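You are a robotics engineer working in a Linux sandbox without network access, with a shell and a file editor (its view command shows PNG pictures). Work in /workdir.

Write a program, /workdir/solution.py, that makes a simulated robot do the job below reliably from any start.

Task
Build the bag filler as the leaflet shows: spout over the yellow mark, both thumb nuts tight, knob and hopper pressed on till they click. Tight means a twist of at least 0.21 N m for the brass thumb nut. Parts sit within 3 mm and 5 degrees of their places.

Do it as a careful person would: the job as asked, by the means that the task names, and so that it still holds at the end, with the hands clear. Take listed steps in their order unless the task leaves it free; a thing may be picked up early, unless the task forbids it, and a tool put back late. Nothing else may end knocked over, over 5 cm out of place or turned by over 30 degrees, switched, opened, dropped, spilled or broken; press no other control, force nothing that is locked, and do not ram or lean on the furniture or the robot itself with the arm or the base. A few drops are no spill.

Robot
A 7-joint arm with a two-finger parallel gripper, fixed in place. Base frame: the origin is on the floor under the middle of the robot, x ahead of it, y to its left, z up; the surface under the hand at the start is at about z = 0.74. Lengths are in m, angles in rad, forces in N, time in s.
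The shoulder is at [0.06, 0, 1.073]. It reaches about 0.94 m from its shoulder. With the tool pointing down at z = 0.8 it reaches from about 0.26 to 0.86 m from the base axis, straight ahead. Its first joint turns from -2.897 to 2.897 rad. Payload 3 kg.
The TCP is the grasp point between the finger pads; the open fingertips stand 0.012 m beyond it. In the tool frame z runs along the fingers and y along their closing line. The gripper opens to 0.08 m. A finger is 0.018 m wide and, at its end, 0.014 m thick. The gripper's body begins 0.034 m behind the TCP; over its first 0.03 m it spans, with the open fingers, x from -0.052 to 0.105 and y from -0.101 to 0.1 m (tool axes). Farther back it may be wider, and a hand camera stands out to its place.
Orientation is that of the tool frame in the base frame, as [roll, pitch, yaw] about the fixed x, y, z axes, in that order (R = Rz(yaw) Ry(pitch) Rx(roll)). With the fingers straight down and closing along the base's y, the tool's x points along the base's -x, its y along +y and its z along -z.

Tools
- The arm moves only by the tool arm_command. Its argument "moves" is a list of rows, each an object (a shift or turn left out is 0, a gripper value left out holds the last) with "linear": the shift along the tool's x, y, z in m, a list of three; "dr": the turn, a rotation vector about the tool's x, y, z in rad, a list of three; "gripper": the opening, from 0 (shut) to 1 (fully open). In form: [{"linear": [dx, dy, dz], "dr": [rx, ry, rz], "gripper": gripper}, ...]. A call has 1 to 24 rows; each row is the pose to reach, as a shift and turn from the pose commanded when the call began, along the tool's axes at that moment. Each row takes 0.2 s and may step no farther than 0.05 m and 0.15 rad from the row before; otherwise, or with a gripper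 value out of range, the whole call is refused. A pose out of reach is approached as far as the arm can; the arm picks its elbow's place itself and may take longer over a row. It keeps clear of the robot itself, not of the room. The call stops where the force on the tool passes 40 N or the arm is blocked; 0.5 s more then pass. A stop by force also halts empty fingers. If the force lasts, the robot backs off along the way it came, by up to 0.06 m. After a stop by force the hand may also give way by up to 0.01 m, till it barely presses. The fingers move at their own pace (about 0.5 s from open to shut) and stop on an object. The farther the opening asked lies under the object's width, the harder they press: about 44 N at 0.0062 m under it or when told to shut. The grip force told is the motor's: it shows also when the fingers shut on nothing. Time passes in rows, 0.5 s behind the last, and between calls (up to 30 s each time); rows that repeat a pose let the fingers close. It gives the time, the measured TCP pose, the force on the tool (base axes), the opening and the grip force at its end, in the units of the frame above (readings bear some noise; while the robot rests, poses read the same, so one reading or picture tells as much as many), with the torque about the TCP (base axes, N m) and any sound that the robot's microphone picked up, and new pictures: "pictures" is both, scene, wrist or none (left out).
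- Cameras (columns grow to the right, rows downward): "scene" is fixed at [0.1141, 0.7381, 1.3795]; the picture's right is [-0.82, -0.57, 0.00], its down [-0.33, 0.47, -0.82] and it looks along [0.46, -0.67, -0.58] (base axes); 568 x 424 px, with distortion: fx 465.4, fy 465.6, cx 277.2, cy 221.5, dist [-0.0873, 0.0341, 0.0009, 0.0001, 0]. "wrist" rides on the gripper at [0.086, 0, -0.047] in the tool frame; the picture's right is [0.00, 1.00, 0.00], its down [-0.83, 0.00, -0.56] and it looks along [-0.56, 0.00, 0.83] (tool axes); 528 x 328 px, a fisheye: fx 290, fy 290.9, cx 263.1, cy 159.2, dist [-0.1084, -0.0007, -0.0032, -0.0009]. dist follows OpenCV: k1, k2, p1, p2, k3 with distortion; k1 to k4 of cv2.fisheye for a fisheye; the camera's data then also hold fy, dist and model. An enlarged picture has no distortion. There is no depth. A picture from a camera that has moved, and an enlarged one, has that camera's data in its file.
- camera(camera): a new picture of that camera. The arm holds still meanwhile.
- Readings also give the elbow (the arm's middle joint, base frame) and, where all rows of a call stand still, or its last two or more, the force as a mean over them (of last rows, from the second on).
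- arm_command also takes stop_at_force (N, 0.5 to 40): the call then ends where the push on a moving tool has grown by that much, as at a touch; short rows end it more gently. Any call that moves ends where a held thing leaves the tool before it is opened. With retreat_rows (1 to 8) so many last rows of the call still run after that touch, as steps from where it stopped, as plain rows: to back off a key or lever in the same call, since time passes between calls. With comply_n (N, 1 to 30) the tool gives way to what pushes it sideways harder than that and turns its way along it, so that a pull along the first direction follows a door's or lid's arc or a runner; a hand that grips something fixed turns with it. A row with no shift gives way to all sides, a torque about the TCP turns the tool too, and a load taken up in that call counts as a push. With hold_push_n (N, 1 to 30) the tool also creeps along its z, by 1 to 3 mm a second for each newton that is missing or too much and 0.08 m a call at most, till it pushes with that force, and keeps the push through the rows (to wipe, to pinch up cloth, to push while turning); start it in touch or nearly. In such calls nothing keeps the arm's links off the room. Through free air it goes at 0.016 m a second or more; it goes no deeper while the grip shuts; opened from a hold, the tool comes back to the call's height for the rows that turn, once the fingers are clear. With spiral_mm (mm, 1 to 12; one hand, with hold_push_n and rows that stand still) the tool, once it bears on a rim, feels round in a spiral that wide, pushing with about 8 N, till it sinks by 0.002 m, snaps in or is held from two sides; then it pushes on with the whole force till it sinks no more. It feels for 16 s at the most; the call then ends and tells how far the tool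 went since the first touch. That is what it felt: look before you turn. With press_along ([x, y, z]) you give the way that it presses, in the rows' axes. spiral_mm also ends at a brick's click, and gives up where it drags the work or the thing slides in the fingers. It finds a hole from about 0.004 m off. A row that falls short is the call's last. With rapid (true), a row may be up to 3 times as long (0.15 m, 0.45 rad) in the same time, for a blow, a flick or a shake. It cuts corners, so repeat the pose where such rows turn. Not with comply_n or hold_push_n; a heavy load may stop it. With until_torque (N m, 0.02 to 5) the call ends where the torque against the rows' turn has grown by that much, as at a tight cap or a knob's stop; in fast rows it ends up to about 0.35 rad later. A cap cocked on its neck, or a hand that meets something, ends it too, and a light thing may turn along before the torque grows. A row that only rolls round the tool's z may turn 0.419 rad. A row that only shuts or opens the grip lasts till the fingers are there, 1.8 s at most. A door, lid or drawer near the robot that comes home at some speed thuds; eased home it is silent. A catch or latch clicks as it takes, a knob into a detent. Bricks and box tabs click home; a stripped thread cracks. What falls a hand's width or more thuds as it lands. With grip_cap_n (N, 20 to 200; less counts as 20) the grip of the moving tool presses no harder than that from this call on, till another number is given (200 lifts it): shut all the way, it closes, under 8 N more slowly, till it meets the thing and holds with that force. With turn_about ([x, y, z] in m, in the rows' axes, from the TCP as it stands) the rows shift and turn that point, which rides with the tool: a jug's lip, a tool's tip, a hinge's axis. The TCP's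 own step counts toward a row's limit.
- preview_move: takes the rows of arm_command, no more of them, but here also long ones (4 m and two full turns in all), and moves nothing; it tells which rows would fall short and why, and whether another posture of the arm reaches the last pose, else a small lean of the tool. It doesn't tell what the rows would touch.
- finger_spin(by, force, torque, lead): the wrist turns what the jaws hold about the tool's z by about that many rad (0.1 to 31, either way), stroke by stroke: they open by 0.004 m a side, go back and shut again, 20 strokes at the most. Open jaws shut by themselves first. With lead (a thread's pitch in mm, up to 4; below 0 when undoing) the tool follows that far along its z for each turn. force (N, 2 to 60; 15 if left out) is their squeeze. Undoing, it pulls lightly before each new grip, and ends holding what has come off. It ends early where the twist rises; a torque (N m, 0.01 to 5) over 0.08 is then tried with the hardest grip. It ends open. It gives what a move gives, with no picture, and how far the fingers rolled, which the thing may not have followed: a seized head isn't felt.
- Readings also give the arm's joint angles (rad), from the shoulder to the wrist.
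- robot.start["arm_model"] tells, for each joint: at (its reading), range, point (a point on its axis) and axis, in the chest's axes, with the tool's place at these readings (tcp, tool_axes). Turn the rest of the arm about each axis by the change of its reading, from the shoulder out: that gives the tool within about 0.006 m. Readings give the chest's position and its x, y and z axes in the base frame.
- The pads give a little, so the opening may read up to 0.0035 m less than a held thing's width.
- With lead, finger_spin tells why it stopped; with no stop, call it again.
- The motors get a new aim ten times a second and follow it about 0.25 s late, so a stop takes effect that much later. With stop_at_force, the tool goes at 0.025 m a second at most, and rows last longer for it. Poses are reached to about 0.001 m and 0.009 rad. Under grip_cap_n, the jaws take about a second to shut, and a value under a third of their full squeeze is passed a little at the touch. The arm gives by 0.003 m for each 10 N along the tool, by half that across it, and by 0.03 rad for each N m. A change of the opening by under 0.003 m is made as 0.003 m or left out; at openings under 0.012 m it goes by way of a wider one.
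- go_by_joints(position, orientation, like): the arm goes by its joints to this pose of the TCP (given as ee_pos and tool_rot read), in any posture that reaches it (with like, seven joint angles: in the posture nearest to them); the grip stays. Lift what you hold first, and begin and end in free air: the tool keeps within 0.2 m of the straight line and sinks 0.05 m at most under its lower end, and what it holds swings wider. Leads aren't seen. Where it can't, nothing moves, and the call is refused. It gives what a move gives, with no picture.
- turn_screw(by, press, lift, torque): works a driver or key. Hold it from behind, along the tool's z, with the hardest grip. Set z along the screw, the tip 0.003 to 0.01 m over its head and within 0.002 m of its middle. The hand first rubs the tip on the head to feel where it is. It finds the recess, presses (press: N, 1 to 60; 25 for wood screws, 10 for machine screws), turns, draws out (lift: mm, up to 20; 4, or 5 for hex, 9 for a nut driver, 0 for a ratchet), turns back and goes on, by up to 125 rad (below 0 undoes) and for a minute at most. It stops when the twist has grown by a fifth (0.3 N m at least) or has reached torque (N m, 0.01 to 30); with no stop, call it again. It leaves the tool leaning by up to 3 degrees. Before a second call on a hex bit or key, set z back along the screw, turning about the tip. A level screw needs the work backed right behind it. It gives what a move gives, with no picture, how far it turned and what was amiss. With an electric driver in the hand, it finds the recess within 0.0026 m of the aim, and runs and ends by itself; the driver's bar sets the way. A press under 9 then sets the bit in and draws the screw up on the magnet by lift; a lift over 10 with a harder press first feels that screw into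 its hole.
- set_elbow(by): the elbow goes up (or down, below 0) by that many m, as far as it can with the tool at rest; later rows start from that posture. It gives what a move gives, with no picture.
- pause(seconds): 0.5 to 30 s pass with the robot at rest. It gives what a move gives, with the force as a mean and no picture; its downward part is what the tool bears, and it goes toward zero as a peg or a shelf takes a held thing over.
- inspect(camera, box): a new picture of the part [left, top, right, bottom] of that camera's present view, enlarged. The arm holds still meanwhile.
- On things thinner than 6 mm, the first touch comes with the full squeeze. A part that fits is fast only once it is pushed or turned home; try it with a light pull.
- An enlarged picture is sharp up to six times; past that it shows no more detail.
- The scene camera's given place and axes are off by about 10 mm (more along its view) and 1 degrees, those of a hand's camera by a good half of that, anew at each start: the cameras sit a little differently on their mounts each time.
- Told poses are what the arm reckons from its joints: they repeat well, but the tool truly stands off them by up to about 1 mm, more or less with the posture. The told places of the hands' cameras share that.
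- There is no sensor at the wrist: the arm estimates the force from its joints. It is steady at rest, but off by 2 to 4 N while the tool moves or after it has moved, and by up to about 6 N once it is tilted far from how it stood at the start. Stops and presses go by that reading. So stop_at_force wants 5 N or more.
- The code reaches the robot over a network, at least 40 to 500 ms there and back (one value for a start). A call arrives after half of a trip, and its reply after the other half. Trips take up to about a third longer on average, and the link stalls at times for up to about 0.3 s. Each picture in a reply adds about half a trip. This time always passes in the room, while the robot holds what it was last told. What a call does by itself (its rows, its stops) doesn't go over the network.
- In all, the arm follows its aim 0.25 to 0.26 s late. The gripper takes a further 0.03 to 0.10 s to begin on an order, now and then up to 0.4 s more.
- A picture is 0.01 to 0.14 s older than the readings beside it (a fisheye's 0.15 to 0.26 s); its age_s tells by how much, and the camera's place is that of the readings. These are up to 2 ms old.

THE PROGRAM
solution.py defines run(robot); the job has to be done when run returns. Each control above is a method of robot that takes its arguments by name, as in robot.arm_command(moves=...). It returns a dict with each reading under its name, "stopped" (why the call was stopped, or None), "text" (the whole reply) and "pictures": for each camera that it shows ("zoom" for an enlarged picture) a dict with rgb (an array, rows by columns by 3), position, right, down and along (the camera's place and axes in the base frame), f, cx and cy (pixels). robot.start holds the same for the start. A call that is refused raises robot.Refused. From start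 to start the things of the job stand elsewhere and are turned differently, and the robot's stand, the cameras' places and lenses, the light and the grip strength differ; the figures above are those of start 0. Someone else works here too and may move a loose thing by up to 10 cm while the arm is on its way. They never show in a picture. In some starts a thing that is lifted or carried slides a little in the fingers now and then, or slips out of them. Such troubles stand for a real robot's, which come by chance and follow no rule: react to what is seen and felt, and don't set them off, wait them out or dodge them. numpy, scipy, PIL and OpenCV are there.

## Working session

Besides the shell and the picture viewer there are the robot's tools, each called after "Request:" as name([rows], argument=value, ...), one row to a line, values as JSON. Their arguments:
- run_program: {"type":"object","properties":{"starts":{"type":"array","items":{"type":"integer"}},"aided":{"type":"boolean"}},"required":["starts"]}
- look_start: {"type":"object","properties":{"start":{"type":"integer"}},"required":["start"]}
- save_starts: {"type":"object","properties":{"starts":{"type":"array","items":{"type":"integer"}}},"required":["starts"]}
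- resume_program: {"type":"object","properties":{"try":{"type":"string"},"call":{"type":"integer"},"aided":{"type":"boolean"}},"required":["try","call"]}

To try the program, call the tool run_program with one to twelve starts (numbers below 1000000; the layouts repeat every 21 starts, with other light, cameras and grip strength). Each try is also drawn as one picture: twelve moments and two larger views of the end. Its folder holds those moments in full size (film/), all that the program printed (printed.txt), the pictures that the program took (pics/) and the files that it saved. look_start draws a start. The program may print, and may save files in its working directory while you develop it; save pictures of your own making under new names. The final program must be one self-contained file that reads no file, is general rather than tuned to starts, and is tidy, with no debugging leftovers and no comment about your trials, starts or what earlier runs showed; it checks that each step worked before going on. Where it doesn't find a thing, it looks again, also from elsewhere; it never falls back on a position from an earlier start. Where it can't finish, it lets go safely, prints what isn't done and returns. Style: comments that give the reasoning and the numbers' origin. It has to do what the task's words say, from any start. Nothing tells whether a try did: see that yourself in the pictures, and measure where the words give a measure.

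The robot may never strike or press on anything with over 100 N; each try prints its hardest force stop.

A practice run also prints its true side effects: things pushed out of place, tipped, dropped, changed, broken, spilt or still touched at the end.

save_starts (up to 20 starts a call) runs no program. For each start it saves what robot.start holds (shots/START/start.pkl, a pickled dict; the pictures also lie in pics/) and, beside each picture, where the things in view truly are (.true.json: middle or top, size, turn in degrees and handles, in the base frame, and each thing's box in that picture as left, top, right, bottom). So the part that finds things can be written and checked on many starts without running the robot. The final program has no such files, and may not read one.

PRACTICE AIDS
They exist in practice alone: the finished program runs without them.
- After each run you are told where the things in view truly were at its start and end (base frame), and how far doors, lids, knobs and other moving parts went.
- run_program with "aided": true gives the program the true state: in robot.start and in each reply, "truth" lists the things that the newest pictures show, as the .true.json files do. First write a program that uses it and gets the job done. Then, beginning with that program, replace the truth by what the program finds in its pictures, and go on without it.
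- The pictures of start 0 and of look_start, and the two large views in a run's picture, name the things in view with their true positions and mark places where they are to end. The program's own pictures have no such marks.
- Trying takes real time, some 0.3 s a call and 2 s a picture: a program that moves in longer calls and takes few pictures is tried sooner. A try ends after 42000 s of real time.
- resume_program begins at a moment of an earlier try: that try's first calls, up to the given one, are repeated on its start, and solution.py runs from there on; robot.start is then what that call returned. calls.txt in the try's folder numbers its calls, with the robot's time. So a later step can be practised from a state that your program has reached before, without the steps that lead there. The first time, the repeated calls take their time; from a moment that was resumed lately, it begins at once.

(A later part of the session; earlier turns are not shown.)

```bash
cd /workdir && sed -n 1,420p solution.py
```

```text
"""Builds the bag filler in the order of its leaflet.

The hand camera is first calibrated on the frame of the yellow mark. A survey from above gives
the rough places of the parts and a height map of all that the hand has to keep clear of. Each
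part is then measured from near by, picked, measured again in the fingers, set on with a force
guard, and looked at in its place before the next one is fetched.

Frames: poses are 4x4 matrices. A part's origin is the middle of its underside, z up. The base's
x runs through its rods, with the mark on the -x side; the leaflet looks at it from -y.
Lengths are in m unless a name or comment says mm.
"""
import contextlib
import copy
import itertools
from collections import namedtuple

import cv2
import numpy as np
from scipy import ndimage
from scipy.optimize import least_squares
from scipy.spatial import cKDTree
from scipy.spatial.transform import Rotation

MM = 0.001
TABLE = 0.74


# ---------------------------------------------------------------------------------------------
# Poses
# ---------------------------------------------------------------------------------------------

def pose(position=(0, 0, 0), rotation=np.eye(3)):
    matrix = np.eye(4)
    matrix[:3, :3] = rotation
    matrix[:3, 3] = position
    return matrix


def shift(x=0.0, y=0.0, z=0.0):
    return pose((x, y, z))


def turn(x=0.0, y=0.0, z=0.0):
    """A turn by this rotation vector."""
    return pose(rotation=Rotation.from_rotvec([x, y, z]).as_matrix())


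def nudge(six):
    """Shift and rotation vector as a pose; also takes a stack of them."""
    six = np.asarray(six, float)
    matrix = np.zeros(six.shape[:-1] + (4, 4))
    matrix[..., :3, :3] = Rotation.from_rotvec(six[..., 3:]).as_matrix()
    matrix[..., :3, 3] = six[..., :3]
    matrix[..., 3, 3] = 1
    return matrix


def as_six(matrix):
    return np.r_[matrix[:3, 3], Rotation.from_matrix(matrix[:3, :3]).as_rotvec()]


inv = np.linalg.inv


def carry(matrix, points):
    """Points of a frame, told in the frame that its pose is given in."""
    return np.asarray(points) @ matrix[:3, :3].T + matrix[:3, 3]


def lifted(matrix, height):
    return shift(z=height) @ matrix


def level(x, y, z, yaw=0.0):
    return shift(x, y, z) @ turn(z=yaw)


def backed_off(tool, height):
    """The tool drawn back along its own axis till it has risen by this much."""
    return tool @ shift(z=height / tool[2, 2])


def yaw_of(matrix):
    """Heading of the frame's x, read off its y so that a pitch does not matter."""
    return np.arctan2(-matrix[0, 1], matrix[1, 1])


def pitch_of(tool):
    return np.arctan2(tool[2, 0], -tool[2, 2])


def wrap(angle):
    return (angle + np.pi) % (2 * np.pi) - np.pi


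def unit(vectors):
    return vectors / (np.linalg.norm(vectors, axis=-1, keepdims=True) + 1e-12)


def apart(a, b):
    """Level distance between two poses."""
    return np.linalg.norm(a[:2, 3] - b[:2, 3])


def hand_pose(position, yaw, pitch=0.0):
    """Fingers down, the camera behind them as seen along yaw; pitch > 0 lifts the camera."""
    return level(*position, yaw) @ turn(y=pitch) @ turn(y=np.pi)


def line(start, end, step=0.045):
    """Poses on the straight way, at most a step and 0.14 rad apart (rows may be 0.05 m, 0.15 rad)."""
    six = as_six(inv(start) @ end)
    count = int(max(np.linalg.norm(six[:3]) / step, np.linalg.norm(six[3:]) / 0.14)) + 1
    return list(start @ nudge(six * np.arange(1, count + 1)[:, None] / count))


# ---------------------------------------------------------------------------------------------
# Shapes. All sizes are in mm, measured on enlarged pictures of the parts.
# Each piece tells its edges (points and directions) as seen from an eye, its inside and its surface.
# ---------------------------------------------------------------------------------------------

def circle(radius, z, centre):
    angles = np.linspace(0, 2 * np.pi, int(np.clip(radius / MM * 3, 32, 90)), endpoint=False)
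    c, s = np.cos(angles), np.sin(angles)
    return np.c_[radius * c, radius * s, z + 0 * c] + centre, np.c_[-s, c, 0 * c]


def segment(a, b):
    count = int(np.clip(np.linalg.norm(b - a) / (3 * MM), 2, 40))
    share = (np.arange(count)[:, None] + 0.5) / count
    return a + share * (b - a), np.tile(unit(b - a), (count, 1))


class Turned:
    """A body of revolution: its outline as (radius, height), and the circles that show as edges."""

    def __init__(self, outline, circles, at=(0, 0), rounded=False):
        self.outline = np.array(outline, float).reshape(-1, 2) * MM
        self.centre = np.array([*at, 0.0]) * MM
        self.rounded = rounded
        self.circles = [circle(r * MM, z * MM, self.centre) for r, z in circles]

    def edges(self, eye):
        found = list(self.circles)
        eye = eye - self.centre
        towards = np.arctan2(eye[1], eye[0])
        last = None
        for a, b in zip(self.outline[:-1], self.outline[1:]):
            # The silhouette lies where the surface normal is square to the line of sight.
            outward, upward = unit(np.array([b[1] - a[1], a[0] - b[0]]))
            cosine = (outward * a[0] + upward * (a[1] - eye[2])) / (outward * np.hypot(*eye[:2]) + 1e-9)
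            if abs(cosine) < 1 and b[1] - a[1] > MM:
                for angle in towards + np.array([-1, 1]) * np.arccos(cosine):
                    ends = [np.array([r * np.cos(angle), r * np.sin(angle), z]) + self.centre for r, z in (a, b)]
                    found.append(segment(*ends))
            if self.rounded and last is not None:
                # Between two bands it runs along their common circle.
                points, directions = circle(*a, self.centre)
                facing = directions[:, 1] * np.cos(towards) - directions[:, 0] * np.sin(towards)
                between = (facing - last) * (facing - cosine) < 0
                found.append((points[between], directions[between]))
            last = cosine
        return found

    def holds(self, points, margin):
        points = points - self.centre
        radii, heights = self.outline.T
        z = points[..., 2]
        return ((np.hypot(points[..., 0], points[..., 1]) < np.interp(z, heights, radii) + margin)
                & (z > heights[0] - margin) & (z < heights[-1] + margin))

    def cloud(self):
        if not len(self.outline):
            return np.zeros((0, 3))
        radii, heights = self.outline.T
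        rings = [(np.interp(z, heights, radii), z) for z in np.r_[heights, np.arange(heights[0], heights[-1], 0.012)]]
        rings += [(r, heights[-1]) for r in np.arange(0, radii[-1], 0.008)]
        return np.vstack([circle(r, z, self.centre)[0][::2] for r, z in rings])


class Block:
    """A box, or with no height a printed rectangle. Only its level edges are sharp enough to use."""

    def __init__(self, x, y, z, underside=True, bore=(0, 0)):
        self.low, self.high = np.array([x, y, z], float).T * MM
        self.bore_x, self.bore_radius = np.array(bore) * MM
        self.lines = []
        for height in {self.high[2], self.low[2] if underside else self.high[2]}:
            corners = np.array([[x[i] * MM, y[j] * MM, height] for i, j in ((0, 0), (1, 0), (1, 1), (0, 1))])
            self.lines += [segment(corners[k - 1], corners[k]) for k in range(4)]

    def edges(self, eye):
        return self.lines

    def holds(self, points, margin):
        return (np.all((points > self.low - margin) & (points < self.high + margin), axis=-1)
                & (np.hypot(points[..., 0] - self.bore_x, points[..., 1]) >= self.bore_radius))

    def cloud(self):
        axes = [np.linspace(a, b, int((b - a) / 0.008) + 2) for a, b in zip(self.low, self.high)]
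        return np.stack(np.meshgrid(*axes), -1).reshape(-1, 3)


def hole(radius, z, x=0):
    return Turned([], [(radius, z)], (x, 0))


class Shape:
    def __init__(self, *pieces):
        self.pieces = pieces
        self.clouds = {piece: cloud for piece in pieces if len(cloud := piece.cloud())}
        self.solids = [(piece, cloud.min(0), cloud.max(0)) for piece, cloud in self.clouds.items()]
        self.cloud = np.vstack(list(self.clouds.values()))   # for the clearance checks
        self.low, self.high = self.cloud.min(0), self.cloud.max(0)
        self.height = self.high[2]
        self.middle = (self.low + self.high) / 2
        self.corners = np.array(list(itertools.product(*zip(self.low, self.high))))

    def grown(self, margin):
        return self.corners + np.sign(self.corners - self.middle) * margin

    def holds(self, points, margin=0.0):
        return np.any([piece.holds(points, margin) for piece, _, _ in self.solids], axis=0)

    def hides(self, points, eye):
        """Which points lie behind the shape; the margin lets grazing lines of sight pass."""
        hidden = np.zeros(len(points), bool)
        rays = unit(eye - points) + 1e-12
        for piece, low, high in self.solids:
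            bounds = (np.array([low, high])[:, None] - points) / rays
            enter = np.maximum(bounds.min(0).max(1), 0.7 * MM)
            leave = np.minimum(bounds.max(0).min(1), np.linalg.norm(eye - points, axis=1))
            near = (enter < leave) & ~hidden
            steps = enter[near, None] + (leave - enter)[near, None] * np.linspace(0, 1, 24) ** 1.5
            hidden[near] = piece.holds(points[near, None] + rays[near, None] * steps[..., None], -0.25 * MM).any(1)
        return hidden

    def edges(self, eye):
        points, directions = map(np.vstack, zip(*(e for piece in self.pieces for e in piece.edges(eye))))
        seen = ~self.hides(points, eye)
        return points[seen], directions[seen]


ROD_X = 100 * MM
MARK_X = -40 * MM          # the mark and the spout's hole
PIN = np.array([25.9, -43.7]) * MM   # for the knob, on the slide's tab
BASE_TOP = 14 * MM
ROD_TOP = 174 * MM
MARK_ON_BASE = shift(MARK_X, 0, BASE_TOP)
THREAD_PITCH = 1.25 * MM   # M8


def mark_lines(x, z):
    """The two sides of the mark's black line, and the mark's own edge."""
    return [Block((x - a, x + a), (-b, b), (z, z)) for a, b in ((30.5, 20.5), (31.6, 21.6), (35, 25))]


def rod(x):
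    return Turned([(4, 14), (4, 171.5), (3, 174)], [(3, 174)], (x, 0))


def sleeve(height):
    return Shape(Turned([(9.93, 0), (9.93, height - 0.4), (9.65, height)],
                        [(9.93, 0), (4.45, 0), (9.65, height), (4.45, height)]))


SHAPES = {
    "leaflet": Shape(Block((-210, 210), (0, 297), (0, 0))),
    "mark": Shape(*mark_lines(0, 0)),
    "base": Shape(Block((-125, 125), (-50, 50), (2, 14)), rod(-100), rod(100), *mark_lines(-40, 14)),
    "long sleeve": sleeve(95),
    "short sleeve": sleeve(27),
    "bed": Shape(Block((-118, 118), (-28, 28), (0, 10), bore=(-40, 19.5)),
                 Block((-84, 84), (23, 28), (9, 16), False), Block((-84, 84), (-28, -23), (9, 16), False),
                 hole(4.75, 10, -100), hole(4.75, 10, 100), hole(21.2, 10, -40)),
    "spout": Shape(Turned([(15, 0), (17, 35.5), (20.5, 39.5)], [(15, 0), (20.4, 39.5), (16.4, 39.5)])),
    "slide": Shape(Block((-69, 69), (-22, 22), (0, 26)), Block((12.4, 39.4), (-55.4, -21), (8, 18), False), hole(16, 26, -20),
                   Turned([(3.9, 18), (3.9, 30.6), (2.8, 31.7)], [(3.9, 30.6), (2.8, 31.7)], PIN / MM)),
    "top plate": Shape(Block((-118, 118), (-26, 26), (0, 10), bore=(0, 19)),
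                       hole(4.75, 10, -100), hole(4.75, 10, 100), hole(19, 8.3)),
    "nut": Shape(Turned([(9, 0), (9, 4.9), (14.6, 5), (14.6, 16)],
                        [(5.25, 0), (4.25, 1), (8.9, 0.3), (14.6, 5), (14.5, 16), (4.3, 16)])),
    "knob": Shape(Turned([(9.1, 0), (9.1, 7.5), (12.3, 15), (13.4, 21), (12.6, 26.7), (7.75, 30.8), (0, 31.7)],
                         [(9.1, 0)], rounded=True)),
    "hopper": Shape(Turned([(18.7, 0), (18.7, 7.9), (24, 8), (24, 23), (45.5, 50), (45, 78)],
                           [(18.7, 0), (24, 8), (45, 78), (42, 78)])),
    "lid": Shape(Turned([(41, 0), (41, 5.9), (47, 6), (47, 9.9), (8, 10), (8, 19.9), (12, 20), (12, 32)],
                        [(46.6, 6), (46.6, 10), (11.6, 20), (11.3, 31.7)])),
}


class Thing:
    """One part and where it is."""

    def __init__(self, kind, place):
        self.kind, self.shape, self.pose = kind, SHAPES[kind], place

    def points(self):
        return carry(self.pose, self.shape.cloud)

    def middle(self):
        return carry(self.pose, self.shape.middle)

    def foot(self):
        return self.points()[:, 2].min()

    def lean(self):
        """Degrees off upright; a sleeve is the same at both ends."""
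        cosine = abs(self.pose[2, 2]) if "sleeve" in self.kind else self.pose[2, 2]
        return np.degrees(np.arccos(np.clip(cosine, -1, 1)))

    def hides(self, points, view):
        return self.shape.hides(carry(inv(self.pose), points), (inv(self.pose) @ view.pose)[:3, 3])


# ---------------------------------------------------------------------------------------------
# Pictures, and fitting a shape to their edges
# ---------------------------------------------------------------------------------------------

class View:
    """A picture with its lens and the pose of its camera (x right, y down, z along)."""

    DIRECTIONS = 12   # edge directions told apart by the coarse search

    def __init__(self, picture):
        self.rgb = np.asarray(picture["rgb"], np.uint8)
        self.size = np.array(self.rgb.shape[1::-1])
        self.focal = np.array([picture["f"], picture.get("fy", picture["f"])])
        self.centre = np.array([picture["cx"], picture["cy"]])
        self.fisheye = picture.get("model") == "fisheye"   # enlarged pictures have no distortion
        self.dist = np.asarray(picture.get("dist", ()), float)
        axes = np.column_stack([picture["right"], picture["down"], picture["along"]])
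        self.told = pose(picture["position"], Rotation.from_matrix(axes).as_matrix())
        self.pose = self.told
        self.usable = np.ones(self.rgb.shape[:2], np.uint8)   # 0 where the hand is in the way
        self._slopes = self._planes = None

    def pixels(self, local):
        """Where points given in the camera's frame show."""
        flat = local[..., :2] / np.maximum(local[..., 2:], 1e-4)
        if self.fisheye:
            radius = np.linalg.norm(flat, axis=-1, keepdims=True) + 1e-9
            angle = np.arctan(radius)
            flat = flat / radius * angle * np.polyval([*self.dist[::-1], 1], np.minimum(angle, 1.3) ** 2)
        return flat * self.focal + self.centre

    def project(self, points):
        return self.pixels(carry(inv(self.pose), points))

    def shows(self, pixels, border=3):
        inside = np.all((pixels >= border) & (pixels <= self.size - 1 - border), axis=-1)
        column, row = np.moveaxis(np.clip(pixels, 0, self.size - 1).astype(int), -1, 0)
        return inside & (self.usable[row, column] > 0)

    def hull(self, local):
        """The outline, in pixels, of points given in the camera's frame."""
        return cv2.convexHull(np.clip(self.pixels(local), -4000, 4000).astype(np.int32))

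    def cropped(self, points):
        """The part of the view round these points."""
        pixels = self.project(points)
        low = np.clip(pixels.min(0) - 12, 0, self.size - 24).astype(int)
        high = np.clip(pixels.max(0) + 12, low + 24, self.size).astype(int)
        part = copy.copy(self)
        part.rgb, part.usable = (image[low[1]:high[1], low[0]:high[0]] for image in (self.rgb, self.usable))
        part.size, part.centre = high - low, self.centre - low
        return part

    def slopes(self):
        """Gradients of lightness and of two colour differences, as shares of the local lightness.

        Colour counts extra: bare metal mirrors the wood's lightness, and shadows have no colour.
        """
        if self._slopes is None:
            red, green, blue = np.moveaxis(self.rgb.astype(np.float32), -1, 0)
            light = (red + green + blue) / 3
            local = cv2.GaussianBlur(light, (0, 0), 8) + 20
            layers = [cv2.GaussianBlur(layer, (0, 0), blur)
                      for layer, blur in ((light, 1.0), (red - green, 1.4), (green - blue, 1.4))]
            self._slopes = [np.dstack([cv2.Sobel(layer, cv2.CV_32F, *axis) / (8 * local) for layer in layers])
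                            for axis in ((1, 0), (0, 1))]
        return self._slopes

    def planes(self):
        """For each direction, how surely (0 to 1) an edge with that normal runs through each pixel."""
        if self._planes is None:
            gx, gy = self.slopes()
            total = (gx * gx + gy * gy).sum(-1) + 1e-12
            strength = np.sqrt(total)
            sure = strength / (strength + FAINT_EDGE) * (strength > FAINT_EDGE / 3) * self.usable
            self._planes = []
            for angle in np.arange(self.DIRECTIONS) * np.pi / self.DIRECTIONS:
                share = ((gx * np.cos(angle) + gy * np.sin(angle)) ** 2).sum(-1) / total
                self._planes.append((sure * share ** 4).astype(np.float32))
        return self._planes


FAINT_EDGE = 0.02   # change of lightness per pixel at a faint edge; wood grain stays under half of it
SOME_SUPPORT = 0.55   # share of its edges that a thing has to show: true fits have over 0.7, chance ones 0.4
CLEARLY_MORE = 0.12   # support by which a less likely pose has to beat the expected one


def sample(image, pixels):
    pixels = np.asarray(pixels, np.float32)
    grid = pixels if pixels.ndim == 3 else pixels[None]
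    values = cv2.remap(image, grid[..., 0], grid[..., 1], cv2.INTER_LINEAR, borderMode=cv2.BORDER_REPLICATE)
    return values if pixels.ndim == 3 else values[0]


def outline(view, shape, place, others=()):
    """The shape's edge points that the view sees, and the edges' normals in the picture."""
    points, directions = shape.edges((inv(place) @ view.pose)[:3, 3])
    pixels = view.project(carry(place, points))
    along = unit(view.project(carry(place, points + directions * 1e-4)) - pixels)
    seen = view.shows(pixels)
    for other in others:
        seen[seen] = ~other.hides(carry(place, points[seen]), view)
    return points[seen], np.c_[-along[:, 1], along[:, 0]][seen]
```

```bash
cd /workdir && sed -n 105,244p src/20_vision.py && cat src/30_survey.py
```

```text
def search(views, shape, guess, spread, others, frame):
    """The pose within +-spread (shifts and turns in the frame's axes) that meets most edges.

    The range is halved again and again; cells are rated on edges widened by the cell's size in
    pixels, so the right cell never rates low, and only the best few hundred are kept.
    """
    tracks = []
    for view in views:
        points, normals = outline(view, shape, guess, others)
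        if len(points):
            every = len(points) // 120 + 1
            bins = np.rint(np.arctan2(normals[:, 1], normals[:, 0]) / np.pi * View.DIRECTIONS).astype(int)
            tracks.append((view, points[::every], bins[::every] % View.DIRECTIONS))
    if not tracks:
        return guess

    def pixels(view, points, cells):
        local = inv(view.pose) @ frame @ nudge(cells) @ inv(frame) @ guess
        return view.pixels(points @ local[:, :3, :3].transpose(0, 2, 1) + local[:, None, :3, 3])

    probes = np.vstack([np.zeros(6), np.eye(6) * 1e-4])
    gain = np.max([np.abs(p[1:] - p[0]).max(2).mean(1) / 1e-4 for p in (pixels(v, q, probes) for v, q, _ in tracks)], 0)

    def rate(cells, slack):
        total = np.zeros(len(cells))
        for view, points, bins in tracks:
            kernel = np.ones((2 * int(slack) + 1,) * 2, np.uint8)
            planes = np.array([cv2.dilate(plane, kernel) for plane in view.planes()])
            at = np.clip(np.rint(pixels(view, points, cells)), 0, view.size - 1).astype(int)
            total += planes[bins, at[..., 1], at[..., 0]].sum(1)
        return total

    cells, half = np.zeros((1, 6)), np.array(spread, float)
    while (half * gain).max() > 0.8:
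        if len(cells) >= 3000:
            cells = cells[np.argsort(-rate(cells, np.linalg.norm(half * gain) + 0.5))[:400]]
        axis = np.argmax(half * gain)
        half[axis] /= 2
        step = np.eye(6)[axis] * half[axis]
        cells = np.vstack([cells - step, cells + step])
    return frame @ nudge(cells[np.argmax(rate(cells, 1))]) @ inv(frame) @ guess


def nearest_edges(view, pixels, normals, reach):
    """Offset along each normal to the strongest near edge, and how sure that edge is (0 to 1)."""
    offsets = np.arange(-reach - 0.5, reach + 0.51, 0.5)
    line = pixels[:, None] + offsets[:, None] * normals[:, None]
    along = np.c_[normals[:, 1], -normals[:, 0]][:, None]
    gx, gy = (sum(sample(g, line + side * along) for side in (-1.5, 0, 1.5)) / 3 for g in view.slopes())
    strength = np.linalg.norm(gx * normals[:, None, :1] + gy * normals[:, None, 1:], axis=-1)
    whole = np.sqrt((gx * gx + gy * gy).sum(-1))
    before, here, after = strength[:, :-2], strength[:, 1:-1], strength[:, 2:]
    peaks = here * (here >= before) * (here > after) * (here > 0.85 * whole[:, 1:-1])
    best = np.argmax(peaks * np.exp(-(offsets[1:-1] / reach) ** 2), axis=1)
    rows = np.arange(len(best))
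    a, b, c = before[rows, best], here[rows, best], after[rows, best]
    fine = np.clip((a - c) / (2 * np.minimum(a - 2 * b + c, -1e-9)), -0.5, 0.5)
    return offsets[1:-1][best] + 0.5 * fine, np.clip(peaks[rows, best] / FAINT_EDGE * 2 - 0.6, 0, 1)


def refine(views, shape, start, guess, sigma, others, frame):
    """Least-squares fit to the nearest edges, held to the guess within sigma.

    Returns the pose and its support: the share of the shape's visible edges that were found.
    """
    sigma = np.maximum(np.array(sigma, float), 1e-7)
    local = inv(frame) @ guess
    state = as_six(inv(frame) @ start @ inv(local))
    support = 0.0
    for reach in (5, 4, 3, 2.5, 2):
        probes = frame @ nudge(state + np.vstack([np.zeros(6), np.eye(6) * 1e-5])) @ local
        place = probes[0]
        slopes, errors, sure = [], [], []
        for view in views:
            points, normals = outline(view, shape, place, others)
            if len(points):
                pixels = np.array([view.project(carry(probe, points)) for probe in probes])
                offset, found = nearest_edges(view, pixels[0], normals, reach)
                slopes.append(((pixels[1:] - pixels[0]) * normals).sum(-1).T / 1e-5)
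                errors.append(offset)
                sure.append(found)
        if sum(map(len, errors)) < 12:
            return place, 0.0
        slopes, errors, sure = np.vstack(slopes), np.concatenate(errors), np.concatenate(sure)
        step = np.zeros(6)
        for _ in range(4):
            # Neighbouring edge points err alike, so each counts as if it were 2 pixels uncertain.
            weight = sure / (1 + ((errors - slopes @ step) / (0.4 * reach)) ** 2) / 2 ** 2
            step = np.linalg.solve(slopes.T * weight @ slopes + np.diag(sigma ** -2.0),
                                   slopes.T * weight @ errors - state / sigma ** 2)
        state = state + step
        support = float(np.mean(sure * (np.abs(errors - slopes @ step) < 1.6)))
    return frame @ nudge(state) @ local, support


def fit(views, shape, guess, spread, sigma=None, others=(), frame=None):
    frame = guess if frame is None else frame
    margin = np.linalg.norm(spread[:3]) + np.linalg.norm(spread[3:]) * np.linalg.norm(shape.high - shape.low)
    views = [view.cropped(carry(guess, shape.grown(margin))) for view in views]
    start = search(views, shape, guess, spread, others, frame)
    return refine(views, shape, start, guess, spread if sigma is None else sigma, others, frame)


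def spans(x=0.0, y=0.0, z=0.0, roll=0.0, pitch=0.0, yaw=0.0):
    """Ranges for a fit, from mm and degrees."""
    return np.r_[np.array([x, y, z]) * MM, np.radians([roll, pitch, yaw])]


def calibrate(views, base):
    """The true camera pose relative to the told one, and the base's pose, from views of the mark.

    The mark is first fitted in each view alone. Its corners then tie the views together.
    """
    mark = SHAPES["mark"]
    corners = mark.corners[::2]
    sightings = []
    for view in views:
        found, support = fit([view], mark, base @ MARK_ON_BASE, spans(25, 25, 16, yaw=5), spans(25, 25, 16, 3, 3, 5))
        if support > 0.6:
            sightings.append((view, view.project(carry(found, corners))))
    if len(sightings) < 0.7 * len(views):
        return None

    def solution(x):
        return nudge(x[:6]), base @ level(x[6], x[7], 0, x[8])

    def errors(x):
        mount, place = solution(x)
        # Told poses scatter by about 0.2 mm, so errors are taken in that unit at the mark.
        misses = []
        for view, seen in sightings:
            local = carry(inv(view.told @ mount) @ place @ MARK_ON_BASE, corners)
            misses.append((view.pixels(local) - seen) * local[:, 2:] / view.focal / (0.2 * MM))
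        return np.r_[np.ravel(misses), x[:3] / (5 * MM), x[3:6] / 0.015]

    result = least_squares(errors, np.zeros(9), loss="soft_l1", f_scale=2, x_scale=0.01)
    return solution(result.x) if np.median(np.abs(result.fun)) < 4 else None


# ---------------------------------------------------------------------------------------------
# The survey: finding things in a set of pictures from above
# ---------------------------------------------------------------------------------------------

# Colours as logarithms of red/green, blue/green and green, less those of the table's wood, which
# takes out the light's tint and strength; then how far each may stray.
GREY, GREEN = ((-0.1, 0.2, 0.15), (0.1, 0.09, 0.35)), ((-0.8, -0.13, -0.1), (0.25, 0.2, 0.5))
YELLOW = ((0.1, -0.85, 0), (0.15, 0.3, 0.6))

# A part's colour; the height (mm) of its most telling level cut and the bore in that cut; and how
# far (degrees) its axis leans in each way that it comes to rest, as follows from its outline
# (a plate can also come to stand on a long edge).
# Parts are sought in this order, the large ones first.
Look = namedtuple("Look", "colour spread cut bore leans", defaults=[0, 0, (0,)])
LOOKS = {
    "table": Look((0, 0, 0), (0.08, 0.1, 0.4)),
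    "leaflet": Look((-0.09, 0.19, 0.2), (0.08, 0.09, 0.45)),
    "mark": Look(*YELLOW),
    "bed": Look((-0.09, 0.19, 0.5), (0.1, 0.1, 0.25), 9.5, 0, (0, 90)),
    "top plate": Look((-0.15, 0.28, -0.45), (0.1, 0.11, 0.25), 9.5, 0, (0, 90)),
    "slide": Look(*GREEN, 17, 0, (0, 90)),   # the cut has to take in its tab
    "hopper": Look((-0.07, 0.16, 0.1), (0.1, 0.08, 0.3), 77.5, 0, (0, 63, 180)),
    "lid": Look(*GREEN, 9.5),
    "spout": Look(*GREY, 39.4, 16, (0, 82, 180)),
    "nut": Look(*YELLOW, 15.5, 4, (0, 90, 180)),
    "knob": Look((0.95, 0.1, -0.8), (0.3, 0.25, 0.5), 21, 0, (0, 78)),
    "long sleeve": Look(*GREY, 94.5, 4.5, (0, 90)),
    "short sleeve": Look((-0.1, 0.2, -1.0), (0.2, 0.22, 0.35), 26.5, 0, (0, 90)),
}
PLATES = ("bed", "top plate", "slide")
LEDGES = {"base": BASE_TOP, "bed": 10 * MM, "slide": 26 * MM, "top plate": 10 * MM}   # where parts can land
PEG_BOARD = 8 * MM
FARTHEST = 0.92   # from the shoulder's axis; nothing beyond it could be picked up


def log_colour(rgb):
    red, green, blue = np.moveaxis(np.log(rgb + np.float32(4)), -1, 0)
    return np.stack([red - green, blue - green, green], -1)


def wood_colour(views):
    """The median of all wood-like pixels: yellowish, unlike floor, walls and parts."""
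    colours = np.vstack([log_colour(view.rgb[::6, ::6]).reshape(-1, 3) for view in views])
    return np.median(colours[(np.abs(colours[:, 0] - 0.09) < 0.13) & (np.abs(colours[:, 1] + 0.3) < 0.17)], axis=0)


def doubled(gx, gy):
    """Gradients with their angles doubled, so that an edge counts the same from both sides."""
    return np.dstack([gx * gx - gy * gy, 2 * gx * gy])


def rest(kind, lean, ground):
    """The part's pose on a ground of this height, leaning by so many degrees, its middle over the origin."""
    shape = SHAPES[kind]
    place = turn(*np.radians([-lean, 0, 0] if kind in PLATES else [0, lean, 0])) @ shift(*-shape.middle)
    return lifted(place, ground - carry(place, shape.cloud)[:, 2].min())


class Survey:
    """Lays the views over each other on level planes: only what lies in a plane coincides there."""

    CELL = 2 * MM

    def __init__(self, views):
        self.views = views
        self.wood = wood_colour(views)
        reach = np.vstack([self.footprint(view, TABLE) for view in views]).clip([-0.2, -1.05], 1.1)
        self.origin = reach.min(0)
        self.size = (np.ptp(reach, axis=0) / self.CELL).astype(int)
        self.places = self.origin + np.dstack(np.meshgrid(*map(np.arange, self.size))) * self.CELL
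        # Bare table has nothing but wood within 30 mm; parts are sought within the outline of it.
        wood = cv2.blur(self.evidence("table", TABLE)[0], (5, 5)) > 0.4
        self.bare = self.places[ndimage.distance_transform_edt(np.pad(wood, 1))[1:-1, 1:-1] * self.CELL > 30 * MM][::5]
        self.on_table = self.within(self.bare, 70 * MM) & (np.linalg.norm(self.places - SHOULDER[:2], axis=-1) < FARTHEST)

    def within(self, points, margin):
        """The cells within the outline of these points and a margin round it."""
        hull = cv2.convexHull(np.int32((points[:, :2] - self.origin) / self.CELL))
        outside = cv2.fillConvexPoly(np.ones(self.size[::-1], np.uint8), hull, 0)
        return ndimage.distance_transform_edt(outside) * self.CELL <= margin

    @staticmethod
    def footprint(view, z):
        """The view's corners on a plane, cut off where the sight gets too flat to be of use."""
        corners = (np.array([[0, 0], [1, 0], [1, 1], [0, 1]]) * view.size - view.centre) / view.focal
        rays = np.c_[corners, np.ones(4)] @ view.pose[:3, :3].T
        return view.pose[:2, 3] + rays[:, :2] * (view.pose[2, 3] - z) / np.maximum(-rays[:, 2:], 0.55)

    def layers(self, images, z, known=()):
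        """For each view: a window of the grid, its image laid on the plane there, and where it sees.

        Known things that reach up to the plane hide it, or could be taken for what is sought.
        """
        pieces = [carry(thing.pose, cloud) for thing in known for cloud in thing.shape.clouds.values()]
        pieces = [piece for piece in pieces if piece[:, 2].max() > z - 3 * MM]
        for view, image in zip(self.views, images):
            cells = (self.footprint(view, z) - self.origin) / self.CELL
            low, high = (np.clip(c, 0, self.size).astype(int) for c in (cells.min(0), cells.max(0)))
            if np.any(high <= low):
                continue
            usable = view.usable.copy()
            for piece in pieces:
                if view.shows(view.project(piece)).any():
                    cv2.fillConvexPoly(usable, view.hull(carry(inv(view.pose), piece)), 0)
            corner = self.origin + low * self.CELL
            plane = np.array([[self.CELL, 0, corner[0]], [0, self.CELL, corner[1]], [0, 0, z], [0, 0, 1]])
            lens = np.array([[view.focal[0], 0, view.centre[0]], [0, view.focal[1], view.centre[1]], [0, 0, 1]])
            laid, seen = (cv2.warpPerspective(source, lens @ (inv(view.pose) @ plane)[:3], tuple(high - low),
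                                              flags=cv2.WARP_INVERSE_MAP | mode, borderMode=border)
                          for source, mode, border in ((image, cv2.INTER_LINEAR, cv2.BORDER_REPLICATE),
                                                       (usable, cv2.INTER_NEAREST, cv2.BORDER_CONSTANT)))
            yield np.s_[low[1]:high[1], low[0]:high[0]], laid, seen.astype(np.float32)

    def evidence(self, kind, z, known=()):
        """On a plane: the mean likeness (0 to 1) to a thing's colour, and the mean direction of edges."""
        look = LOOKS[kind]
        images = (cv2.GaussianBlur(log_colour(view.rgb), (0, 0), 1) for view in self.views)
        total = np.zeros((*self.size[::-1], 4), np.float32)
        for window, laid, seen in self.layers(images, z, known):
            off = (laid - np.float32(self.wood + look.colour)) / np.float32(look.spread)
            edges = sum(doubled(*(cv2.Sobel(laid[..., k], cv2.CV_32F, *axis) / 8 for axis in ((1, 0), (0, 1))))
                        for k in (1, 2))
            edges /= np.hypot(edges[..., :1], edges[..., 1:]) + 0.03 ** 2
            total[window] += np.dstack([np.exp(-0.5 * (off ** 2).sum(-1)), edges, np.ones_like(seen)]) * seen[..., None]
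        return np.moveaxis(total[..., :3] / (total[..., 3:] + 0.2), -1, 0)

    def kernel_points(self, radius, z):
        steps = np.arange(-int(radius / self.CELL), int(radius / self.CELL) + 1) * self.CELL
        return np.stack(np.meshgrid(steps, steps, z), -1)[:, :, 0]

    def peaks(self, trials, count, spacing):
        """The best poses and their scores, from pairs of a pose and a map of its score in each cell."""
        best, which = np.full(self.size[::-1], -1, np.float32), np.zeros(self.size[::-1], int)
        poses = []
        for place, scores in trials:
            which[scores > best] = len(poses)
            best = np.maximum(best, scores)
            poses.append(place)
        for _ in range(count):
            row, column = np.unravel_index(np.argmax(best), best.shape)
            yield shift(*self.places[row, column]) @ poses[which[row, column]], float(best[row, column])
            cv2.circle(best, (int(column), int(row)), int(spacing / self.CELL), -1, -1)

    def candidates(self, kind, rests, count, area, known=()):
        """The likeliest poses in the area of a part that rests in one of these ways, with their scores."""
        shape, look = SHAPES[kind], LOOKS[kind]

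        def trials(resting):
            on_end = abs(resting[2, 2]) > 0.9
            is_round = kind not in (*PLATES, "mark")
            z = carry(resting, [0, 0, look.cut * MM] if on_end else shape.middle)[2]
            colour, *edges = self.evidence(kind, z, known)
            points = self.kernel_points(np.linalg.norm(shape.high - shape.low) / 2 + 16 * MM, z)
            for yaw in [0] if is_round and on_end else np.radians(np.arange(0, 360, 15 if is_round else 6)):
                place = turn(z=yaw) @ resting
                local = carry(inv(place), points)
                inside = shape.holds(local, 0.2 * MM)
                grown = ndimage.distance_transform_edt(~inside)
                around = (grown > 1.2) & (grown < 4)
                inside &= np.hypot(local[..., 0], local[..., 1]) >= look.bore * MM * on_end
                score = cv2.filter2D(colour, -1, inside / inside.sum() - 0.6 * around / around.sum())
                if is_round:
                    rim = doubled(*np.gradient(ndimage.gaussian_filter(inside * 1.0, 0.7))[::-1])
                    rim /= np.hypot(rim[..., 0], rim[..., 1]).sum()
                    score = 0.6 * (score + sum(cv2.filter2D(edges[k], -1, rim[..., k]) for k in (0, 1)))
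                yield place, np.where(area, score, -1)

        return self.peaks(itertools.chain(*map(trials, rests)), count, 0.8 * (shape.high - shape.low)[1])

    def best_views(self, point, count, others=()):
        """The views with a free sight of the point that look down on it most steeply."""
        views = [view for view in self.views if view.shows(view.project(point), 12)
                 and not any(other.hides(point[None], view)[0] for other in others)]
        return sorted(views, key=lambda view: unit(point - view.pose[:3, 3])[2])[:count]

    def leaflets(self):
        """Finds the leaflets, A3 boards that lean back by 30 degrees, by their feet: wood before, paper behind."""
        paper = self.evidence("leaflet", TABLE)[0] - self.evidence("table", TABLE)[0]

        def trial(yaw):
            x, y, _ = np.moveaxis(carry(turn(z=-yaw), self.kernel_points(0.25, 0)), -1, 0)
            behind = (abs(x) < 0.21) & (y > 0) & (y < 0.12)
            before = (abs(x) < 0.24) & (abs(y) < 0.03) & ~behind
            score = cv2.filter2D(paper, -1, behind / behind.sum() - before / before.sum(), borderType=cv2.BORDER_CONSTANT)
            faces_robot = (self.places - SHOULDER[:2]) @ [-np.sin(yaw), np.cos(yaw)] > 0.4
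            return level(0, 0, TABLE + 4 * MM, yaw), np.where(faces_robot, score, -1)

        boards = []
        for foot, _ in self.peaks(map(trial, np.radians(np.arange(0, 360, 3))), 6, 0.24):
            place, support = fit(self.best_views(carry(foot, [0, 0.015, 0.026]), 4), SHAPES["leaflet"], foot @ turn(x=np.pi / 3),
                                 spans(25, 20, 0, 1, 0, 4), spans(25, 20, 2, 1, 0, 4), frame=foot)
            # The table's own edge looks much like such a foot, but lies 30 mm outside the bare part.
            if support > 0.85 and np.any(self.within(self.bare, 0) & self.within(place[None, :3, 3], 15 * MM)):
                boards.append(Thing("leaflet", place))
        return boards

    def surfaces(self):
        """Points on all that stands up and has edges or print: where the views agree best along a sight."""
        images = []
        for view in self.views:
            light = log_colour(view.rgb)
            light = light[..., 2] - 0.5 * light[..., 1]
            images.append(cv2.GaussianBlur(light, (0, 0), 1.5) - cv2.GaussianBlur(light, (0, 0), 5))
        sights, best, depth = [], [], []
        for view in self.views:
            pixels = np.dstack(np.meshgrid(*(np.arange(2, n, 4) for n in view.size)))
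            rays = np.dstack([(pixels - view.centre) / view.focal, np.ones(pixels.shape[:2])]) @ view.pose[:3, :3].T
            sights.append(rays / np.minimum(rays[..., 2:], -0.01))
            best.append(np.where(view.shows(pixels), 0.0, np.inf))
            depth.append(np.zeros(pixels.shape[:2]))
        for z in TABLE + np.arange(-4, 200, 4) * MM:
            sums, squares, count = np.zeros((3, *self.size[::-1]), np.float32)
            for window, laid, seen in self.layers(images, z):
                sums[window] += laid * seen
                squares[window] += laid * laid * seen
                count[window] += seen
            # The mean correlation of all pairs of views; the 0.006 is about the pictures' grain.
            shared, whole = (cv2.blur(a, (5, 5)) for a in (sums * sums - squares, (count - 1) * (squares + count * 0.006 ** 2)))
            agreement = shared / (whole + 1e-9) * (1 - 0.5 / np.maximum(count, 1))
            # Wood grain along the camera's way agrees at any height, so the table gets a head start.
            agreement += 0.25 * (abs(z - TABLE) < 5 * MM) * (agreement > 0.4)
            for view, sight, top, found in zip(self.views, sights, best, depth):
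                cells = (view.pose[:2, 3] + sight[..., :2] * (z - view.pose[2, 3]) - self.origin) / self.CELL
                value = sample(agreement, cells)
                found[value > top] = z
                np.maximum(top, value, out=top)
        clouds = [(view.pose[:3, 3] + sight * (found - view.pose[2, 3])[..., None])[(top > 0.6) & (found > 0)]
                  for view, sight, top, found in zip(self.views, sights, best, depth)]
        points = np.vstack(clouds)
        witnesses = sum(np.isfinite(cKDTree(cloud).query(points, distance_upper_bound=4 * MM)[0]) for cloud in clouds if len(cloud))
        points = points[(witnesses >= 3) & (points[:, 2] > TABLE + 6 * MM)]
        return points[np.unique(np.rint(points / (5 * MM)), axis=0, return_index=True)[1]]

    def clutter(self, known):
        """The points of surfaces that are on nothing known and are no lone strays."""
        points = self.surfaces()
        points = points[cKDTree(np.vstack([thing.points() for thing in known])).query(points)[0] > 15 * MM]
        return points[cKDTree(points).query(points, 6)[0][:, -1] < 10 * MM]


def grounded(part, others):
    """The pose, set on what the part must rest on: the views tell its height only to 2 mm."""
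    foot = part.foot()
    plumb = np.c_[np.tile(part.middle()[:2], (40, 1)), foot + np.arange(-20, 20) * 0.25 * MM]
    filled = np.any([other.shape.holds(carry(inv(other.pose), plumb)) for other in others] + [plumb[:, 2] < 0], axis=0)
    grounds = list(plumb[1:][filled[:-1] & ~filled[1:], 2]) or [TABLE, TABLE + PEG_BOARD]
    change = min(np.array(grounds) - foot, key=abs)
    return lifted(part.pose, change if change > -6 * MM else 0)


def overlaps(thing, others):
    core = 0.7 * thing.points() + 0.3 * thing.middle()
    return any(other.shape.holds(carry(inv(other.pose), core)).mean() > 0.2 for other in others)


def find_base(survey, built):
    """The base by its yellow mark, which fits both ways round; None if it isn't seen.

    Only one view is used, since views disagree by some 10 mm before the camera is calibrated.
    """
    tries = [(None, SOME_SUPPORT)]
    for mark, _ in survey.candidates("mark", [shift(z=TABLE + BASE_TOP)], 3, survey.on_table):
        for view, flip in itertools.product(survey.best_views(mark[:3, 3], 2), (0, np.pi)):
            guess = mark @ turn(z=flip) @ inv(MARK_ON_BASE)
            others = [Thing(thing.kind, guess @ inv(built[0].pose) @ thing.pose) for thing in built[1:]]
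            tries.append(fit([view], SHAPES["base"], guess, spans(12, 12, yaw=8), spans(12, 12, 6, 1, 1, 8), others))
    place = max(tries, key=lambda pair: pair[1])[0]
    return place if place is None else level(*place[:2, 3], TABLE, yaw_of(place))


def fit_part(survey, part, known, tilt=0):
    """Fits a part at about its pose to the best views of it, and returns the support."""
    others = [thing for thing in known if apart(thing.pose, part.pose) < 0.25]
    top = np.r_[part.middle()[:2], part.points()[:, 2].max()]
    turns = 6 if part.kind in PLATES else 15 if abs(part.pose[2, 2]) < 0.9 else 0
    reach = 12 if part.kind == "hopper" and part.lean() > 45 else 6   # no level cut of it stands out
    part.pose, support = fit(survey.best_views(top, 4, others), part.shape, part.pose,
                             spans(reach, reach, 7, tilt, tilt, turns), others=others, frame=shift(*part.middle()))
    part.pose = grounded(part, others)
    return support


def find_parts(survey, kind, count, known, built, penalty):
    """Up to so many parts of a kind, sought first as they are laid out, then as they may have fallen.

    Colour score and edge support add up to 1.3 or more for true parts, mostly less for others.
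    """
    leans, low = LOOKS[kind].leans, (TABLE, TABLE + 10 * MM)   # the latter on a plate or the peg board
    stages = [([0], grounds, survey.on_table) for grounds in ((low[:1], low[1:]) if kind in PLATES else [low])]
    stages += [(leans[1:], low, survey.on_table)]
    stages += [(leans, [thing.pose[2, 3] + LEDGES[thing.kind]], survey.within(thing.points(), 10 * MM))
               for thing in built if thing.kind in LEDGES]
    found, parts = [], []
    for leans, grounds, area in stages:
        for lean in leans:
            rests = [rest(kind, lean, ground) for ground in grounds]
            for place, score in survey.candidates(kind, rests, count + (8 if lean else 4), area, known):
                # These show so little of which end is which that only the edges can tell.
                for flip in (0, np.pi) if kind == "bed" or (45 < lean < 135 and "sleeve" not in kind) else (0,):
                    middle = shift(*carry(place, SHAPES[kind].middle))
                    part = Thing(kind, middle @ turn(z=flip) @ inv(middle) @ place)
                    support = fit_part(survey, part, known)
                    DBG.append((kind, grounds[0], lean, part, score, support))  # DEV
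                    if support > 0.4 and score > 0.1:
                        found.append((score - penalty(part), support, part))
        parts, ranks = [], []
        for score, support, part in sorted(found, key=lambda entry: -entry[0] - entry[1])[:3 * count + 3]:
            if len(parts) < count and not overlaps(part, known + parts):
                # It may lie with one end on something.
                tilted = Thing(kind, part.pose)
                if support < 0.8 and (rival := fit_part(survey, tilted, known, 12)) > support + CLEARLY_MORE:
                    part, support = tilted, rival
                if support > SOME_SUPPORT and score + support > 0.8:
                    parts.append(part)
                    ranks.append(score + support)
        if len(parts) == count and min(ranks) > 1.3:
            break
    RANKS.update(zip(parts, ranks))  # DEV
    return parts
```

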